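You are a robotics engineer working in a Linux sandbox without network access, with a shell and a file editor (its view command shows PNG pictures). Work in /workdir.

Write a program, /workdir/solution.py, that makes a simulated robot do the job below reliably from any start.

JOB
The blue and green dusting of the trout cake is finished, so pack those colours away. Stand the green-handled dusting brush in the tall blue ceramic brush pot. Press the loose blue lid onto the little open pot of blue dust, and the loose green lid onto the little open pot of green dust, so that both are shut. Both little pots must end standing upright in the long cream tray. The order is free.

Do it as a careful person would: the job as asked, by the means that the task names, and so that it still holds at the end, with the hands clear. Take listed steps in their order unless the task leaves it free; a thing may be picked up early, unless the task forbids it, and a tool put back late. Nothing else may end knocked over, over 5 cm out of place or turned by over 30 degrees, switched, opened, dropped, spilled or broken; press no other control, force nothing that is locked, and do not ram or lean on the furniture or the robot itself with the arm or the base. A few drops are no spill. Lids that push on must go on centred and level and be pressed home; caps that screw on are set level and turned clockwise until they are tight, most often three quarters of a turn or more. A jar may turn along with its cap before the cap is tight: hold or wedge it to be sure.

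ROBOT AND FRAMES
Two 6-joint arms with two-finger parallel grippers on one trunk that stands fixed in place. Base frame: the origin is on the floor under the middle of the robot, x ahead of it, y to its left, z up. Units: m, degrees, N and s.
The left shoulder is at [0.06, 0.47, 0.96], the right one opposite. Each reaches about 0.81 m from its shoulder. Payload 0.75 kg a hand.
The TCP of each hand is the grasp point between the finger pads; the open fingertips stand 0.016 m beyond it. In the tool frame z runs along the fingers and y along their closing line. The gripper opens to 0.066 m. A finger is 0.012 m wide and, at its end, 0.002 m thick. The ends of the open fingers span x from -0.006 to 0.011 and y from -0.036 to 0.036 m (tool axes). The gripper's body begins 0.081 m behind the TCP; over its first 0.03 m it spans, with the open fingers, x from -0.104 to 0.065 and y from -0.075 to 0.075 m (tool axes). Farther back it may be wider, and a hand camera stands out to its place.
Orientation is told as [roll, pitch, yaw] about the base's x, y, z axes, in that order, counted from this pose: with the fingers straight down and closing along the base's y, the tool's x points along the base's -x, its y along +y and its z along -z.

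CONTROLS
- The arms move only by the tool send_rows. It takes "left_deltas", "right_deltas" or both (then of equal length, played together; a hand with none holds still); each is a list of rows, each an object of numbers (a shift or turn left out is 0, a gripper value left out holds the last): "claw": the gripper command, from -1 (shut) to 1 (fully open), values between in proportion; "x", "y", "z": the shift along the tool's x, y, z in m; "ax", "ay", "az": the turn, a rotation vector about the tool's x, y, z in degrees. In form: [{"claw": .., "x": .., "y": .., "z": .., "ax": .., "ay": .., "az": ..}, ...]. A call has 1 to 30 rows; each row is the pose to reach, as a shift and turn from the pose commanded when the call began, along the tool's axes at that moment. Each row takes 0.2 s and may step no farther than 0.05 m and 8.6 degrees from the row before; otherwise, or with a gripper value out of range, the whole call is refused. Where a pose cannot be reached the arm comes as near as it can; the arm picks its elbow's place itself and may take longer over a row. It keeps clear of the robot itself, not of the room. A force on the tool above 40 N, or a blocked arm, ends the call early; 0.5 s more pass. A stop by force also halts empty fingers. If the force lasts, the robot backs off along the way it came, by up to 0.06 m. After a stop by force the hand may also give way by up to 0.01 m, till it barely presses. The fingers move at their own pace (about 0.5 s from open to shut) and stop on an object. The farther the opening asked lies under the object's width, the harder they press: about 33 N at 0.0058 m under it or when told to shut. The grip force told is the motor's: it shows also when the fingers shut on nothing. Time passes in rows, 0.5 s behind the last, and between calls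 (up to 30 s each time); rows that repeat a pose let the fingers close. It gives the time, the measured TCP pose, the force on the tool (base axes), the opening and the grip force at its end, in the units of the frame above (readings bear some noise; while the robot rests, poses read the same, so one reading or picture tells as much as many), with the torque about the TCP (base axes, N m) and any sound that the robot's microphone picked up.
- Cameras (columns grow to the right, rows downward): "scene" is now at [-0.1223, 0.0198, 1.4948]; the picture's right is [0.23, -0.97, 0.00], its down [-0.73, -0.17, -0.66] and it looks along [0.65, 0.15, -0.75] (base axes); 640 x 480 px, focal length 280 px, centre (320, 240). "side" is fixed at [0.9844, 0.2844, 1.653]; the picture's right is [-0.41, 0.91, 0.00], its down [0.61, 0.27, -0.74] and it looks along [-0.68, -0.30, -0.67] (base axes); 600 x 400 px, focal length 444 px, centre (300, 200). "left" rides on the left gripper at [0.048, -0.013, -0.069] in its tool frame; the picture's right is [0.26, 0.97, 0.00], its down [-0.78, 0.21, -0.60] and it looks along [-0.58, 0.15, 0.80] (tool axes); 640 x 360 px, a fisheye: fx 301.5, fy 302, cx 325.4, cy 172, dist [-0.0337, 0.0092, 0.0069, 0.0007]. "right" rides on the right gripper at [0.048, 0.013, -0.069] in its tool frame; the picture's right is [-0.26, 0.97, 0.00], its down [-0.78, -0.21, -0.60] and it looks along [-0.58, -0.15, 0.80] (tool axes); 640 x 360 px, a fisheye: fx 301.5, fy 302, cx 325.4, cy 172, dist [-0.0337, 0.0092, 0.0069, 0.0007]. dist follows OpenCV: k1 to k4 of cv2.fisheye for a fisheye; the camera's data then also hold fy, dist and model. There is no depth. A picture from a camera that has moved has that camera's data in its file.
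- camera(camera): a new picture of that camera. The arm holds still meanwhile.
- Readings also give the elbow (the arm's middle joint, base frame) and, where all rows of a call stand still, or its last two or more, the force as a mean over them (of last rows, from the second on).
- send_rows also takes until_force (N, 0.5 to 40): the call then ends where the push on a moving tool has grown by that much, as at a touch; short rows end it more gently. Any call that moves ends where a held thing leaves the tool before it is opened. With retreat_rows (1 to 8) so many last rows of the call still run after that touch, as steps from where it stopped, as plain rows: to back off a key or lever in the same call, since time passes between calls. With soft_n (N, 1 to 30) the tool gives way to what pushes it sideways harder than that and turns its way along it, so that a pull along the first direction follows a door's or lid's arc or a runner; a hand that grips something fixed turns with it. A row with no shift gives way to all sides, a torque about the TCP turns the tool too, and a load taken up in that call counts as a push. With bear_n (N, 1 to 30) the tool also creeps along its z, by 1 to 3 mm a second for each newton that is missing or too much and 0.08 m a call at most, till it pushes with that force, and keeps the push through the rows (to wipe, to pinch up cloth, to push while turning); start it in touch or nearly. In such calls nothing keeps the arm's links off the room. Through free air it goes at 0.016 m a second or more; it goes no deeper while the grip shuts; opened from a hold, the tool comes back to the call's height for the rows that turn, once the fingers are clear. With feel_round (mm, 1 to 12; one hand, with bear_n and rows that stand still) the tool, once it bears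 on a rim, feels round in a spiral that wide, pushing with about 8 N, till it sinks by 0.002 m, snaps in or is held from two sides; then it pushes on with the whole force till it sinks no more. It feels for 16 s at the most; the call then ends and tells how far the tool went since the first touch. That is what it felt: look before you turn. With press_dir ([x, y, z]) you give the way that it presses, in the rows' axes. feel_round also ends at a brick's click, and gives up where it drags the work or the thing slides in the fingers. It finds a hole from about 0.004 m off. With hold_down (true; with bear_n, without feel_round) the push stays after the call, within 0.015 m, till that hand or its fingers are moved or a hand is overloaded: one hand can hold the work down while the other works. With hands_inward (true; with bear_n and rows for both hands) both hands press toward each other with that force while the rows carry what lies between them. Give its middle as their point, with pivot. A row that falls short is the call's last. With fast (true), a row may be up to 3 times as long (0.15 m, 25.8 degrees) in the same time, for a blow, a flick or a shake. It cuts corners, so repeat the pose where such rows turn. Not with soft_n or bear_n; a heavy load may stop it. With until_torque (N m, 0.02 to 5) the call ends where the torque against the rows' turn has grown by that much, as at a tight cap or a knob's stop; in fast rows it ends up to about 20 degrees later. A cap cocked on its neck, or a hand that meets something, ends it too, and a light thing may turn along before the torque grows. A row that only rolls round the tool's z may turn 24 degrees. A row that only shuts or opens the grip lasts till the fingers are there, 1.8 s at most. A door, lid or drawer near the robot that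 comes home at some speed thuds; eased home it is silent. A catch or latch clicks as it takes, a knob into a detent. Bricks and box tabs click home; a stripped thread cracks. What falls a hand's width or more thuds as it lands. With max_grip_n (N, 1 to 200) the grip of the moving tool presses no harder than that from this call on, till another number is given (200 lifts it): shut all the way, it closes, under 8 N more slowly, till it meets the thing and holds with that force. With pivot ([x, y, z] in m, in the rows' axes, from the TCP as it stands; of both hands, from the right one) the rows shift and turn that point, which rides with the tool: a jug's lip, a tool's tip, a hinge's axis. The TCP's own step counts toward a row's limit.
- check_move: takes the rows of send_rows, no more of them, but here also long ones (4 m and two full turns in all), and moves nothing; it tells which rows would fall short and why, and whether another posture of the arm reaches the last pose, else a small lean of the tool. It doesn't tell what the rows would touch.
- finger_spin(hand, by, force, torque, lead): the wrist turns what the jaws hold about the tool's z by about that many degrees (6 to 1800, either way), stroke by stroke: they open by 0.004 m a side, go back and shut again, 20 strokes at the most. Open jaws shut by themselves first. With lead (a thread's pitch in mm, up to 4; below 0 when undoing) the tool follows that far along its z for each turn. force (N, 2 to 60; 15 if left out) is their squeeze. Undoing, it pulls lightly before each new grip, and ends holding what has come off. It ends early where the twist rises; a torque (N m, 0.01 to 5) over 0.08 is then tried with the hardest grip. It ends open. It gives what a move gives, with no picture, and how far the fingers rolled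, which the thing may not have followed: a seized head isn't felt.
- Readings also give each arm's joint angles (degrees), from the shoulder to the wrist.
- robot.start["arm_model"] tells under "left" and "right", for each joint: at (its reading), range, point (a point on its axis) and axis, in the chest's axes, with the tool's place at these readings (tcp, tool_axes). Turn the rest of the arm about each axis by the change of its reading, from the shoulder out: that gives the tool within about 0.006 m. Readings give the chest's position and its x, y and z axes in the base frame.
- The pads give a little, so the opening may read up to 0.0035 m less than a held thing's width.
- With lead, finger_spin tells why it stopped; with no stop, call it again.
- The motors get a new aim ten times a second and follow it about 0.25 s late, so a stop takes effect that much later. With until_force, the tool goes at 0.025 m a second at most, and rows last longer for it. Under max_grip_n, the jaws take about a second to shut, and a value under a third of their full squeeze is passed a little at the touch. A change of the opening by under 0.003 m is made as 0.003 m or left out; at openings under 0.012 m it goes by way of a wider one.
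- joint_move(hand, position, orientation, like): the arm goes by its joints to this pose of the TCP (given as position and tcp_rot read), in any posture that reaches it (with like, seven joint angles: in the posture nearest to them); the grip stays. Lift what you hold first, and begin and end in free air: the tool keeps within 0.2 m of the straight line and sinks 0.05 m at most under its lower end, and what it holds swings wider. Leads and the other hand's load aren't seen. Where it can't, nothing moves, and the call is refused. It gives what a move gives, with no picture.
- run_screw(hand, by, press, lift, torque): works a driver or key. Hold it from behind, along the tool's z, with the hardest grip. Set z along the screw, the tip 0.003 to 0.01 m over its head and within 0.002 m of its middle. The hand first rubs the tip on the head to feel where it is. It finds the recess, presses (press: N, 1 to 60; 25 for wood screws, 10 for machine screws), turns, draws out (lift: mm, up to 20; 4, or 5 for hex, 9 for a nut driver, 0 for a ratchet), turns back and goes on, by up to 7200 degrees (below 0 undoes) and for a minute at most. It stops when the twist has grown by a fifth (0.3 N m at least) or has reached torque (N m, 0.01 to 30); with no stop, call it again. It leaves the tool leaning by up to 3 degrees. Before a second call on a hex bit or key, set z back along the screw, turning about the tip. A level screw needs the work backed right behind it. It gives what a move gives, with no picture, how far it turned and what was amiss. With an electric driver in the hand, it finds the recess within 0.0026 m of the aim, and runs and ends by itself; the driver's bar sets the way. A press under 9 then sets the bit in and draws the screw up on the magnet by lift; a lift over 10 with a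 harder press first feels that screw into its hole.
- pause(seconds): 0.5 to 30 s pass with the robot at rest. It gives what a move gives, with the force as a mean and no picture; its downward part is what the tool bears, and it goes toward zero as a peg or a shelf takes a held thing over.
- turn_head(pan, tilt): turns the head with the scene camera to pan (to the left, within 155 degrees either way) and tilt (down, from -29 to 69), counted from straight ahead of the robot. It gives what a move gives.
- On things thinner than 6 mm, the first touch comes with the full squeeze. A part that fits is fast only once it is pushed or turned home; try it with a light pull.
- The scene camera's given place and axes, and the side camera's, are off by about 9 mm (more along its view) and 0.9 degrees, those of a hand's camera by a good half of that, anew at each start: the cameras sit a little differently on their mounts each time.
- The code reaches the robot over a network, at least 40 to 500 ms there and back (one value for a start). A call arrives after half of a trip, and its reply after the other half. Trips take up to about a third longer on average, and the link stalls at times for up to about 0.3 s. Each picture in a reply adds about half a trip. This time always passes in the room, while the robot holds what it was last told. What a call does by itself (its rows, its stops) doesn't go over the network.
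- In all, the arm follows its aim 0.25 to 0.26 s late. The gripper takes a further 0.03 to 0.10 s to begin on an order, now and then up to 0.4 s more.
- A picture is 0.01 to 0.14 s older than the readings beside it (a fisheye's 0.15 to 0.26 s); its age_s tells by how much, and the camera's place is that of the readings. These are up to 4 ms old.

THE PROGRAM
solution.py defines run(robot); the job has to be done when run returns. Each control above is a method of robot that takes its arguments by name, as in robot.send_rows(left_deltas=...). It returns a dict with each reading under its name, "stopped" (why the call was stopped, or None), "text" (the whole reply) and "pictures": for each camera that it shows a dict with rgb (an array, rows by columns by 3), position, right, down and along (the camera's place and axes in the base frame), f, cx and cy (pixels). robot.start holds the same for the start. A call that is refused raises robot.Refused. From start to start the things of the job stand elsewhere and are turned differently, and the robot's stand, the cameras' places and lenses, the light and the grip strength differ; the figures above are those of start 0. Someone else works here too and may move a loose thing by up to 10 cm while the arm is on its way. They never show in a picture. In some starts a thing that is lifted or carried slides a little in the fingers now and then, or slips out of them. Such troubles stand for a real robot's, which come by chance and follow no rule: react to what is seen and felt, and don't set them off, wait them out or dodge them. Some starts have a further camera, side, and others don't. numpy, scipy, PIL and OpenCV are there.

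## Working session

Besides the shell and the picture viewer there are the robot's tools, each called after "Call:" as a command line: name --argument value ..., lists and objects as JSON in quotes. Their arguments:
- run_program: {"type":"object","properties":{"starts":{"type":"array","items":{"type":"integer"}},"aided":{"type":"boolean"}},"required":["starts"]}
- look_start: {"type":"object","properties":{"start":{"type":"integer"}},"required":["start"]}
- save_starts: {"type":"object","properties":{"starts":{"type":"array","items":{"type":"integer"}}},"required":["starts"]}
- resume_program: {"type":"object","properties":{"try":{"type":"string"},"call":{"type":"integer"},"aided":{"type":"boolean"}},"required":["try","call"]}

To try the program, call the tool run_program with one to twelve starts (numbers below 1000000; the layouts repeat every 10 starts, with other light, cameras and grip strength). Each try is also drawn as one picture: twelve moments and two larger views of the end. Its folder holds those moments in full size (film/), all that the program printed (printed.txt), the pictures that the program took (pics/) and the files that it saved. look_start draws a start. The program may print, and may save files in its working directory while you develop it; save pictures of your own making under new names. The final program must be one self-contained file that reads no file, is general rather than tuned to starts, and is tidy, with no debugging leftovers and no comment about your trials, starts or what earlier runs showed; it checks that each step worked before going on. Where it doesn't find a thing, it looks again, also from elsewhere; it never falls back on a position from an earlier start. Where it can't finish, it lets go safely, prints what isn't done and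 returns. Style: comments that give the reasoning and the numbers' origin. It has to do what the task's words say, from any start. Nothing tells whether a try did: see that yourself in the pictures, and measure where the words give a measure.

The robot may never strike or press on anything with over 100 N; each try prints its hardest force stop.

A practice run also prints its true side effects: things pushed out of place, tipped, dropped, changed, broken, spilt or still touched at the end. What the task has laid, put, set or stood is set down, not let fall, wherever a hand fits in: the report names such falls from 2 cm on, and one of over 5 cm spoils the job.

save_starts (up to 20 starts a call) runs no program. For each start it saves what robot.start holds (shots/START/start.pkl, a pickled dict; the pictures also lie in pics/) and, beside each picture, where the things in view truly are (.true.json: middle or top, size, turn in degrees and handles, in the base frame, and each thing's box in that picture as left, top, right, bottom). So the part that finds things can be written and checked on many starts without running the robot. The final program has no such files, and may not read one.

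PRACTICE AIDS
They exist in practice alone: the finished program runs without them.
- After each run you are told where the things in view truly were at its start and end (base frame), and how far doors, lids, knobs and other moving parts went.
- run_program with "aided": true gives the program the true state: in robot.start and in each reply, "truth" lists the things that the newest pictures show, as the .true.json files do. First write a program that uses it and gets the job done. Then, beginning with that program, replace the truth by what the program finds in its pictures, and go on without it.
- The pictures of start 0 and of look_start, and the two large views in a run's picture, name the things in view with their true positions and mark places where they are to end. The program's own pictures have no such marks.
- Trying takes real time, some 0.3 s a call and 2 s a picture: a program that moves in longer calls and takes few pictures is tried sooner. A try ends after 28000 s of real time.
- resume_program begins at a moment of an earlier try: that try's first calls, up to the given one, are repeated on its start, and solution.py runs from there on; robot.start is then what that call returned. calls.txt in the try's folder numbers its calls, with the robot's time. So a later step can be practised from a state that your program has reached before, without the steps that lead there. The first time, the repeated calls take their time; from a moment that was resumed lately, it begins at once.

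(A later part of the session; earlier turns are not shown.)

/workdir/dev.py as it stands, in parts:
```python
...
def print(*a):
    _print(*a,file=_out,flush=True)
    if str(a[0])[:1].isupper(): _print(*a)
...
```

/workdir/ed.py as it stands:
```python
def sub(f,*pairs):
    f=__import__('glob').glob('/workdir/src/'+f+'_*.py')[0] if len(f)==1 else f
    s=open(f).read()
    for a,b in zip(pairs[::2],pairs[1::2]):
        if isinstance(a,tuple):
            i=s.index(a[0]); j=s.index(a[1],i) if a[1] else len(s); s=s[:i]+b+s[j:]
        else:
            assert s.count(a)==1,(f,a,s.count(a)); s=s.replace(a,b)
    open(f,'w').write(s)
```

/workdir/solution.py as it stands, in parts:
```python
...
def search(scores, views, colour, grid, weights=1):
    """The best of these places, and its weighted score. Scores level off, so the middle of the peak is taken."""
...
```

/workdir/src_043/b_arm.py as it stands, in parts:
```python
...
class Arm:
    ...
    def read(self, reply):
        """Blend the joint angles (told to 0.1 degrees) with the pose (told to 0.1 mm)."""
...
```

```bash
cd /workdir && sed -n 1260,1630p solution.py
```

```text
        self.load = self.held + ring(8) * thing.radius @ arm.axes
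        thing.seen = False
        arm.move(arm.tip + UP * 0.015, arm.axes, 0.005)

    def close_on(self, thing, width):
        self.arm.grip(0)
        self.taken_from, self.width = (self.arm.tip, self.arm.axes), width
        self.check_grip(thing)

    def check_grip(self, thing):
        # The pads give, so the opening reads up to 3.5 mm less than the thing's width.
        if abs(self.arm.opening + 0.002 - self.width) > 0.004:
            raise Trouble(f"{thing} is not between the fingers")

    def see_held(self, thing, views):
        """How a small thing sits in the fingers now, since it may slide."""
        arm = self.arm
        self.check_grip(thing)
        views = [arm.carried(view) for view in views]
        foot, share = thing.fit(views, arm.tip + arm.axes @ self.held, 0.005, 0.0002, 0.02)
        # A view that is almost edge-on tells less than where the thing lay.
        return (foot - arm.tip) @ arm.axes if share > SHOWS and lean_of(arm.axes) < FLAT else self.held

    def let_go(self, away):
        self.arm.grip(AJAR)
        self.taken_from, self.load = None, np.zeros((0, 3))
        self.arm.move(self.arm.tip + away, self.arm.axes, 0.006)

    def recover(self):
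        """After trouble: put back what the hand still holds, and get clear."""
        arm = self.arm
        try:
            if self.taken_from and arm.opening > 0.003:
                tip, axes = self.taken_from
                if np.linalg.norm(arm.tip - tip) > 0.005:
                    self.travel(tip + UP * 0.02, axes)
                    arm.descend(tip, axes)
                self.let_go(UP * 0.02)
        except Trouble as trouble:
            print(f"While putting back: {trouble}.")
            arm.grip(AJAR)
        self.taken_from, self.load = None, np.zeros((0, 3))
        arm.rise_to(self.top + 0.15)
        arm.set_aim()
        arm.grip(OPEN)

    # Lids

    def behind_lid(self, view, held):
        """The picture without the part that the held lid covers."""
        view = copy.copy(view)
        view.clear = view.clear.copy()
        tip, axes, _ = self.arm.true_pose(view.joints)
        rim = tip + axes @ held + ring(24) * (LID_RADIUS + 0.0012)
        pixels = view.project(np.r_[rim, rim + UP * LID_HEIGHT])
        cv2.fillConvexPoly(view.clear, cv2.convexHull(np.round(pixels).astype(np.int32)), 0)
        return view

    def after_slide(self, seeming):
        """Where a held lid is, and how far it has slid down; to one camera, lower looks like nearer."""
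        arm = self.arm
        ray = arm.axes @ (TIP + seeming - arm.camera_on_tool(arm.mount)[1])
        ray /= -ray[2]
        lower = (arm.axes @ (self.held - seeming))[:2] @ ray[:2] / (ray[:2] @ ray[:2])
        slide = max(lower - 0.0003, 0)  # the pads sag by that much as it leaves the board
        return seeming + slide * ray @ arm.axes, slide

    def plan_lid(self, lid, pot):
        """The hand's axes at the lid and at its pot."""
        # The trout lies along the middle of its board, so there fingers that close that way stay off its fins.
        facing, along = self.arm.towards(lid.foot), abs((lid.foot - self.board.top) @ self.board.axes[:, 0])
        usual_yaw = facing + wrapped(self.board.yaw + 90 - facing, 180) if along < 0.13 else None
        # Lean is dear here: the steeper the camera looks, the better it measures lid and pot.
        return self.plan_carries(lid, lid.foot + UP * 0.004, [pot.foot + UP * SHUT_LID], 2e-4, usual_yaw)[0][1:]

    def shut(self, colour):
        """Press the lid on where the pot stands, so that no dust is carried in an open pot."""
        arm, lid, pot = self.arm, self.lids[colour], self.pots[colour]
        arm.grip(OPEN)
        self.locate(pot)
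        self.locate(lid)
        at_lid, at_pot = self.plan_lid(lid, pot)
        # On one surface the two feet are level, which is surer than two measurements of 1 mm error each.
        level = lid.foot[2] if abs(pot.foot[2] - lid.foot[2]) < 0.003 else pot.foot[2]
        on_a_pot = lid.foot[2] > self.on_surface(lid.foot)[2] + POT_HEIGHT / 2
        self.take(lid, at_lid, 0.0 if on_a_pot else None)
        arm.snapped = False
        # A held lid seems nearer than it is, by 0.03 mm for each degree of lean.
        nudges = (np.array(NUDGES) + [-0.03 * lean_of(at_pot), 0, 0]) / 1000 @ turn(UP, bearing(at_pot[:, 1]) - 90).T
        if not any(self.seat(lid, pot, at_pot, level, nudge) for nudge in nudges):
            raise Trouble(f"{lid} would not go on")
        pot.become("shut pot")
        self.taken_from = arm.tip, arm.axes
        self.let_go(UP * 0.025)

    def seat(self, lid, pot, axes, level, nudge):
        """Lower the lid; within 1.3 mm of the middle it drops over the rim. Tells whether it then snapped home."""
        arm = self.arm
        # The lid hides what lies straight ahead of the camera, so look past it on both sides, where there is room.
        views = []
        for side in (1, -1) if (arm.tip - pot.foot) @ axes[:, 1] > 0 else (-1, 1):
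            aside = self.clear_over(pot.foot + at_height(axes @ [-0.003, 0.045 * side, -0.042], 0.04), axes, 0.006)
            if aside[2] < pot.foot[2] + 0.07 and arm.solve(aside, axes) is not None:
                self.travel(aside, axes)
                views.append(arm.look())
        self.travel(pot.foot + UP * LID_HOVER - axes @ self.held + nudge, poised(axes))
        views.append(arm.look())
        held, slide = self.after_slide(self.see_held(lid, views))
        views = [self.behind_lid(view, held) for view in views]
        if not self.sight(pot, views, pot.foot, level) or pot.fit(views[-1:], pot.foot, 0.002)[1] < SHOWS:
            raise Trouble(f"{pot} is not where it was")
        seated = pot.foot + UP * SHUT_LID - axes @ held
        if apart(seated + nudge, arm.tip) > 0.004:
            arm.move(at_height(seated + nudge, arm.tip[2]), poised(axes))
        arm.descend(seated + nudge, axes, 0.0002)
        arm.push(arm.joints, 4)
        self.check_grip(lid)
        # The hand rose by the pot's height if the lid lies on the rim, by 2.4 mm less if it has dropped.
        dropped = arm.tip[2] - self.taken_from[0][2] - slide < level - lid.foot[2] + POT_HEIGHT - 0.0012
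        if dropped:
            self.press()
        if not arm.snapped:
            arm.move(arm.tip + UP * 0.014, axes, 0.005)
            if dropped:  # the pressing may have cocked it in the fingers, so it needs a new grip
                raise Trouble(f"{lid} did not snap home")
        return arm.snapped

    def press(self):
        """Press ever harder, up to a little over the 25 N that a push fit may take, until it snaps."""
        joints = self.arm.joints.copy()
        for newtons in (8, 14, 20, 25, 30):
            if not self.arm.snapped:
                self.arm.push(joints, newtons)
        self.arm.push(joints, 2)

    # Into the tray

    def plan_stow(self, pot):
        """The pot's place in the tray, and the hand's axes at the pot and there."""
        places, rooms = self.tray_floor()
        plans = self.plan_carries(pot, pot.foot + UP * POT_GRIP, places + UP * POT_GRIP, 7e-5)
        # The pot wants 5 mm more room than the hand, since it would tip on the tray's sloping wall.
        merits = np.minimum([plan[0] for plan in plans], rooms - 0.005) + 0.03 * rooms
        for place in self.blocked:
            merits -= 0.004 * (apart(places, place) < 0.01)
        other, = (other for other in self.pots.values() if other is not pot)
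        # The second pot needs a gap for a finger beside the first, and a place that is as good.
        feet, their_merits = (other.foot[None], 1) if self.in_tray(other) else (places, merits.clip(-0.02))
        gaps = apart(places[:, None], feet) - 2 * LID_RADIUS
        pairs = np.minimum(np.minimum(merits[:, None], their_merits), gaps - 0.007) - 0.1 * (gaps < 0.004)
        best = (pairs.max(1) + 0.2 * merits).argmax()
        if self.in_tray(other) and gaps[best, 0] < 0.004:
            raise OutOfReach(f"the {self.arm.side} hand reaches no free place in the tray")
        return places[best], *plans[best][1:]

    def in_tray(self, pot):
        return self.tray and pot.seen and self.tray.beside(pot.foot) < -POT_RADIUS and pot.foot[2] < self.tray.top[2]

    def confirm_stowed(self, pot):
        """Only a close look tells a standing pot from one that has tipped over."""
        pot.stowed = False
        self.locate(pot)
        pot.stowed = self.in_tray(pot)
        return pot.stowed

    def inspect_tray(self):
        """Look where the tray is now, and whether the pots that stood in it still do."""
        views = self.locate_tray()
        for pot in self.pots.values():
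            if pot.stowed and not (self.in_tray(pot) and self.spot_small(pot, views, pot.foot, 0.008)[1] > SHOWS):
                self.confirm_stowed(pot)

    def stow(self, colour):
        arm, pot = self.arm, self.pots[colour]
        arm.grip(OPEN)
        self.inspect_tray()
        if self.confirm_stowed(pot):
            return
        place, at_pot, at_tray = self.plan_stow(pot)
        self.take(pot, at_pot, POT_GRIP)
        pot.foot = place
        self.travel(pot.foot + UP * 0.025 - at_tray @ self.held, poised(at_tray))
        self.check_grip(pot)
        self.blocked.append(place)
        arm.touch_down(pot.foot - at_tray @ self.held, at_tray)
        self.blocked.pop()
        self.let_go(UP * 0.025)
        arm.grip(OPEN)
        if not self.confirm_stowed(pot):
            raise Trouble(f"{pot} is not in the tray")

    # The brush

    def locate_brush(self, views):
        """The handle's tip and the bristles' heading. Even a faint sign in the last pictures aims the next ones."""
        near = self.jar.top
        for half in (0.1, 0.2, 0.35):
            end, yaw, score = find_brush(views, at_height(near, self.top + HANDLE_HEIGHT), 0.4, [self.board, self.jar])
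            if score > 0.4:
                near = end + heading(yaw) * BRUSH_LENGTH / 2
            views = self.overview(at_height(near, self.top), half)
            end, yaw, score = find_brush(views, at_height(near, self.top + HANDLE_HEIGHT), 0.22, [self.board, self.jar])
            if score > 0.6:  # most of the handle
                return end, yaw
        raise Trouble("the brush was not found")

    def plan_brush(self, grip, bristles, holds=BRUSH_HOLDS):
        """The hold, the axes with the brush lying and standing, and the fingertips' places over the jar and in it.

        The brush goes in slanting across the jar, as it will come to rest.
        """
        arm, plans = self.arm, []
        floor = self.jar.top + UP * (JAR_FLOOR - JAR_HEIGHT)
        for (way, lean), slant, yaw in itertools.product(holds, (12, 20), range(0, 360, 15)):
            grasp, standing = hand_axes(bristles + 90 + 90 * way, way * lean), hand_axes(yaw, way * (lean + slant - 90))
            shaft = standing @ grasp.T @ heading(bristles)
            over = self.jar.top + UP * 0.015 + shaft * BRUSH_GRIP
            inside = floor + shaft * BRUSH_GRIP - at_height(shaft, 0) * JAR_HEIGHT / 2
            poses = [(grip + UP * 0.03, grasp), (over, standing), (inside, standing), (grip, grasp)]
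            joints = list(itertools.takewhile(lambda angles: angles is not None, (arm.solve(*pose) for pose in poses)))
            if len(joints) == len(poses):
                # Room counts most; then a camera that faces the handle, little swing, and a middling lean.
                room = self.clearance(poses[:3], BRUSH_AJAR).clip(None, 0.015).sum()
                merit = room + 0.005 * way - 0.002 * abs(joints[1] - joints[0]).max() - 3e-4 * abs(lean - 30)
                plans.append((merit, (way, lean), grasp, standing, over, inside))
        if not plans:
            raise OutOfReach(f"the {arm.side} arm can't reach from the brush to its pot")
        return max(plans, key=lambda plan: plan[0])[1:]

    def jar_has_moved(self):
        """The fingers hide the jar, so the head watches it. Its camera's errors cancel in a difference."""
        before, now = self.jar_from_head, self.spot_jar([head_view(self.arm.robot)], 0.15, 0.35)
        if now is None or (before is not None and apart(before, now) < 0.018):  # half the mouth's radius
            return False
        self.jar_from_head = now
        if before is not None:
            self.jar.top = self.jar.top + now - before
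        return before is not None

    def brush_in_jar(self, views):
        """Whether a green streak shows in the jar's mouth."""
        grid = square_grid(self.jar.top, 0.06, 0.001)
        areas = []
        for view in views:
            green = ndimage.white_tophat(tint(sample(view.log, view.project(grid)), "green"), 21)
            areas.append(((green > 0.15) & view.sees(grid) & (self.jar.beside(grid) < 0)).sum())
        return max(areas) > 40  # mm²; in some pictures the bristles or a finger hide the handle

    def stand_brush(self):
        arm = self.arm
        arm.grip(OPEN)
        views = self.locate_jar()
        self.brush_up = self.brush_done = self.brush_in_jar(views)
        if self.brush_done:
            return
        self.withdraw()
        self.jar_from_head = self.spot_jar([head_view(arm.robot)], 0.06)
        end, bristles = self.locate_brush(views + self.survey_views)
        grip = at_height(end, self.top) + heading(bristles) * BRUSH_GRIP
        hold, grasp, *_ = self.plan_brush(grip, bristles)
        arm.grip(BRUSH_AJAR)
        self.travel(grip + UP * 0.03, grasp)
        if self.jar_has_moved() or not handle_shows(arm.look(), end, bristles):
            raise Trouble("the brush or its pot is not where it was")
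        arm.touch_down(grip, grasp)
        self.close_on("the brush", BRUSH_WIDTH)
        self.load = (end + heading(bristles) * np.linspace(0, BRUSH_LENGTH, 12)[:, None] - arm.tip) @ arm.axes
        arm.move(grip + UP * 0.02, grasp, 0.005)
        for _ in range(TRIES):
            self.check_grip("the brush")
            *_, standing, over, inside = self.plan_brush(grip, bristles, [hold])
            self.travel(over, standing)
            if not self.jar_has_moved():
                break
        self.check_grip("the brush")
        arm.move(inside, standing, 0.008, learn=False)
        self.let_go(-standing[:, 2] * 0.06)
        self.brush_up = True
        self.brush_done = self.brush_in_jar(self.locate_jar())
        if not self.brush_done:
            raise Trouble("the brush is not in its pot")

    # The whole job

    def to_do(self):
        """The steps that are left, by name, with their arguments."""
        steps = {}
        for colour in ("green", "blue"):
            if self.pots[colour].kind == "open pot":
                steps[f"shut the {colour} pot and put it in the tray"] = self.shut, colour
            elif not self.pots[colour].stowed:
                steps[f"put the {colour} pot in the tray"] = self.stow, colour
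        if not self.brush_done:  # last, since the standing brush would be in the way
            steps["stand the brush in its pot"] = self.stand_brush,
        return steps

    def attempt(self, step, *arguments):
        """Do a step, or get clear if it fails. Returns how many tries that uses up: lack of reach seldom mends."""
        try:
            step(*arguments)
        except (Trouble, self.arm.robot.Refused) as trouble:
            print(f"Trouble: {trouble}.")
            self.recover()
            if isinstance(trouble, OutOfReach):
                self.fell_short = True
                return 2
        return 1

    def work(self):
        """Try each step up to TRIES times. Someone may move things, so the last act is a look at the tray."""
        tries, inspected = collections.Counter(), False
        while True:
            steps = [(name, step) for name, step in self.to_do().items() if tries[name] < TRIES]
            if not steps and inspected:
                return
            name, step = steps[0] if steps else ("inspect", (self.inspect_tray,))
            tries[name] += self.attempt(*step)
            inspected = not steps


def park(arm):
    """Draw the hand back to its shoulder; first up, over anything that stands on the worktop."""
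    arm.set_aim()
    arm.rise_to(TOP_GUESS + BRUSH_LENGTH + 0.04)
    arm.move(arm.shoulder + PARKED, FINGERS_DOWN, 0.035)


def glance(robot, tilt):
    """Roughly where the little pots and the brush pot are, from the head's camera."""
    views = []
    for pan in (0, 35, -35):
        robot.turn_head(pan=pan, tilt=tilt)
        views.append(head_view(robot))
    reach = square_grid(np.array([0.0, 0.0, TOP_GUESS]), 1.1, 0.006).reshape(-1, 3)
    reach = reach[abs(reach[:, 0] - 0.53) < 0.3]  # the strip of worktop that the arms reach
    jar, _ = search(jar_scores, views, None, reach)
    reach = reach[apart(reach, jar) > 0.12] + UP * BOARD_HEIGHT
    blue, _ = search(pot_scores, views, "blue", reach)
    green, _ = search(pot_scores, views, "green", reach[apart(reach, blue) < 0.2])
    robot.turn_head(pan=float(bearing(blue + jar)), tilt=45)
    return (blue + green) / 2, jar


def run(robot):
    """The nearer arm does the job. What is left it tries again, calibrated anew; or else the other arm does."""
    packer = None
    for tilt, last_round in ((45, False), (55, False), (35, True)):
        try:
            readings = robot.pause(seconds=0.5)
            arms = [Arm(robot, side, readings) for side in ("left", "right")]
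            for arm in arms:
                park(arm)
            if packer is None or not any(pot.seen for pot in packer.pots.values()):
                spot, jar = glance(robot, tilt)
            arm, other = sorted(arms, key=lambda arm: apart(spot, arm.shoulder))
            had_its_turn = packer and packer.arm.side == arm.side and (packer.fell_short or last_round)
            if had_its_turn and apart(spot, other.shoulder) < REACH:
                arm = other
            packer = Packer(arm, spot, jar, packer)
            packer.work()
            packer.withdraw()
        except (Trouble, robot.Refused) as trouble:
            print(f"Trouble: {trouble}.")
        if packer and not packer.to_do():
            print("Both pots are shut and stand in the tray; the brush stands in its pot.")
            return
    left_over = packer.to_do() if packer else ["the whole job, since its things were not found"]
    print(f"Not done: {'; '.join(left_over)}.")
```

```bash
cd /workdir && cat w10.py | head -70; grep -n '#dev$' src/*.py | wc -l; grep -n -B2 -A3 'foot, score = search(thing.scores' src/f_bench.py
```

```text
from w1 import *
import re
R=[]
for f in sorted(glob.glob('runs/0[234]*_start*/dev.txt')):
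    if f[5:8] not in sys.argv[1:]: continue
    t=open(f).read(); get,L=loadn(f[:-8])
    for m in list(re.finditer(r'spot the (\w+) (.*?) 0.0[23] (\[.*?\]) ([\d.]+)\n  fit the \1 \2 (\[.*?\]) ([\d.]+) view (\d+)',t)):
        n=int(m[7]); b=re.findall(r'^board (\[.*?\]) ([-\d.]+)',t[:m.start()],re.M)[-1]; B=Block(np.array(eval(b[0]))/1e3,float(b[1]),BOARD_SIZE); sp=np.array(eval(m[3]))/1e3
        if sp[2]>B.top[2]-.02 or 'close_ups' not in L[n]['tag']: continue
        V=[get(n+i) for i in range(3)]; th=Small(m[1],m[2],sp)
        ft,sh=th.fit(V,sp,.013,.001,blocks=[B]); R.append((round(float(sh),2),float(m[6]),float(m[4]),str(th),f[5:-8],n))
for r in sorted(R)[:int(__import__('os').environ.get('N',99))]: print(*r)
print(len(R))
32
213-                grid[atop, 2] = pot.foot[2] + pot.height - 0.0015
214-                weights *= np.where(atop, 0.65, apart(grid, pot.foot) > 0.027)
215:        foot, score = search(thing.scores, views, thing.colour, grid, weights)
216-        print('  spot', thing, half, mm(foot), round(score, 2)) #dev
217-        return foot, score
218-
```

```bash
cd /workdir && python3 - <<'E'
import glob,re
R=[]
for f in sorted(glob.glob('runs/0[234]*_start*/dev.txt')):
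    if f[5:8] not in ('029','032','033','034','041','043'): continue
    t=open(f).read()
    for m in re.finditer(r'spot the (\w+) (.*?) 0.0[23] (\[.*?\]) ([\d.]+)\n  fit the \1 \2 (\[.*?\]) ([\d.]+) view (\d+)',t):
        R.append((float(m[6]),float(m[4]),m[1],m[2],m[5],f[5:-8]))
print(len(R))
for r in sorted(R)[:25]: print(*r)
print()
for r in sorted(R,key=lambda r:r[0]+r[1])[:15]: print(round(r[0]+r[1],2),*r)
E
```

```text
697
0.46 0.1 green lid [543.3, 316.2, 954.2] 029_start61
0.46 0.38 blue lid [586.5, -526.9, 944.4] 029_start52
0.48 0.14 green lid [543.4, 316.3, 954.0] 029_start61
0.48 0.61 green lid [564.3, 313.6, 974.7] 029_start61
0.5 0.63 green lid [566.3, 314.1, 974.4] 029_start61
0.5 0.67 green lid [564.7, 313.7, 974.3] 029_start61
0.51 0.63 green lid [563.7, 313.5, 973.8] 029_start61
0.52 0.55 blue shut pot [592.0, 74.1, 899.0] 043_start208
0.52 0.56 blue shut pot [592.0, 74.1, 899.1] 043_start208
0.52 0.57 blue shut pot [592.0, 74.0, 899.2] 043_start208
0.52 0.64 green lid [565.4, 314.3, 974.3] 029_start61
0.53 0.52 blue shut pot [592.0, 74.1, 899.1] 043_start208
0.53 0.59 blue shut pot [592.0, 74.1, 899.1] 043_start208
0.53 0.59 blue shut pot [592.2, 74.0, 898.8] 043_start208
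0.54 0.5 blue shut pot [592.0, 74.1, 899.1] 043_start208
0.54 0.55 blue shut pot [592.2, 74.0, 898.2] 043_start208
0.54 0.62 green lid [565.5, 313.9, 974.3] 029_start61
0.54 0.66 green lid [566.5, 314.1, 973.6] 029_start61
0.55 0.51 blue shut pot [591.9, 74.1, 898.9] 043_start208
0.55 0.52 blue shut pot [592.4, 73.9, 898.1] 043_start208
0.55 0.59 blue shut pot [592.2, 74.1, 898.8] 043_start208
0.55 0.66 green lid [566.3, 314.1, 973.8] 029_start61
0.56 0.61 green lid [565.7, 314.0, 974.2] 029_start61
0.56 0.63 green lid [563.8, 313.6, 974.2] 029_start61
0.57 0.54 blue shut pot [592.4, 74.1, 898.1] 043_start208

0.56 0.46 0.1 green lid [543.3, 316.2, 954.2] 029_start61
0.62 0.48 0.14 green lid [543.4, 316.3, 954.0] 029_start61
0.84 0.46 0.38 blue lid [586.5, -526.9, 944.4] 029_start52
1.04 0.54 0.5 blue shut pot [592.0, 74.1, 899.1] 043_start208
1.05 0.53 0.52 blue shut pot [592.0, 74.1, 899.1] 043_start208
1.06 0.55 0.51 blue shut pot [591.9, 74.1, 898.9] 043_start208
1.07 0.52 0.55 blue shut pot [592.0, 74.1, 899.0] 043_start208
1.07 0.55 0.52 blue shut pot [592.4, 73.9, 898.1] 043_start208
1.08 0.52 0.56 blue shut pot [592.0, 74.1, 899.1] 043_start208
1.09 0.48 0.61 green lid [564.3, 313.6, 974.7] 029_start61
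1.09 0.52 0.57 blue shut pot [592.0, 74.0, 899.2] 043_start208
1.09 0.54 0.55 blue shut pot [592.2, 74.0, 898.2] 043_start208
1.11 0.73 0.38 blue shut pot [552.8, 100.8, 903.4] 029_start53
1.11 0.71 0.4 blue shut pot [588.1, -580.2, 898.4] 041_start537
1.11 0.57 0.54 blue shut pot [592.4, 74.1, 898.1] 043_start208
```

```bash
cd /workdir && python3 - <<'E'
import glob,re
R=[]
for f in sorted(glob.glob('runs/0[234]*_start*/dev.txt')):
    if f[5:8] not in ('029','032','033','034','041','043') or 'start208' in f or 'start61' in f: continue
    t=open(f).read()
    for m in re.finditer(r'spot the (\w+) (.*?) 0.0[23] (\[.*?\]) ([\d.]+)\n  fit the \1 \2 (\[.*?\]) ([\d.]+) view (\d+)',t):
        R.append((float(m[6]),float(m[4]),m[1],m[2],m[5],f[5:-8]))
print(len(R))
for r in sorted(R)[:12]: print(*r)
E
```

```text
630
0.46 0.38 blue lid [586.5, -526.9, 944.4] 029_start52
0.64 0.85 green open pot [550.8, 46.2, 938.6] 043_start38
0.65 0.6 blue shut pot [675.9, 156.2, 898.7] 032_start67
0.66 0.88 blue open pot [568.4, -544.3, 944.7] 029_start52
0.67 0.85 green open pot [551.3, 46.3, 938.2] 033_start38
0.68 0.8 green open pot [550.9, 45.7, 938.6] 043_start38
0.68 0.83 blue open pot [563.3, 271.8, 954.0] 029_start65
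0.68 0.91 blue open pot [565.9, 272.8, 953.9] 029_start65
0.69 0.62 green shut pot [538.4, -415.7, 940.1] 041_start417
0.69 0.79 blue open pot [570.1, -143.6, 957.8] 033_start98
0.69 0.81 green open pot [550.8, 45.9, 938.7] 033_start38
0.69 0.87 blue open pot [572.8, -545.6, 944.7] 029_start52
```

```bash
cd /workdir && python3 - <<'E'
from ed import sub
sub('d','FITS = 0.58  #','FITS = 0.6  #')
sub('f','''        foot, score = search(thing.scores, views, thing.colour, grid, weights)
        print('  spot', thing, half, mm(foot), round(score, 2)) #dev
        return foot, score
''','''        foot, score = search(thing.scores, views, thing.colour, grid, weights); print('  spot', thing, half, mm(foot), round(score, 2)); return foot, score #dev
        return search(thing.scores, views, thing.colour, grid, weights)
''')
E
./mk final && awk 'length>120{print FILENAME": "FNR}' solution.py; grep -nE '#dev|\bmm\(|\bsay\(|truth|open\(|pickle|imwrite' solution.py; python3 -m pyflakes solution.py 2>&1 | head; cp -r src src_044; cp solution.py final_044.py
```

```text
1626 solution.py
python3.13: No module named pyflakes
```

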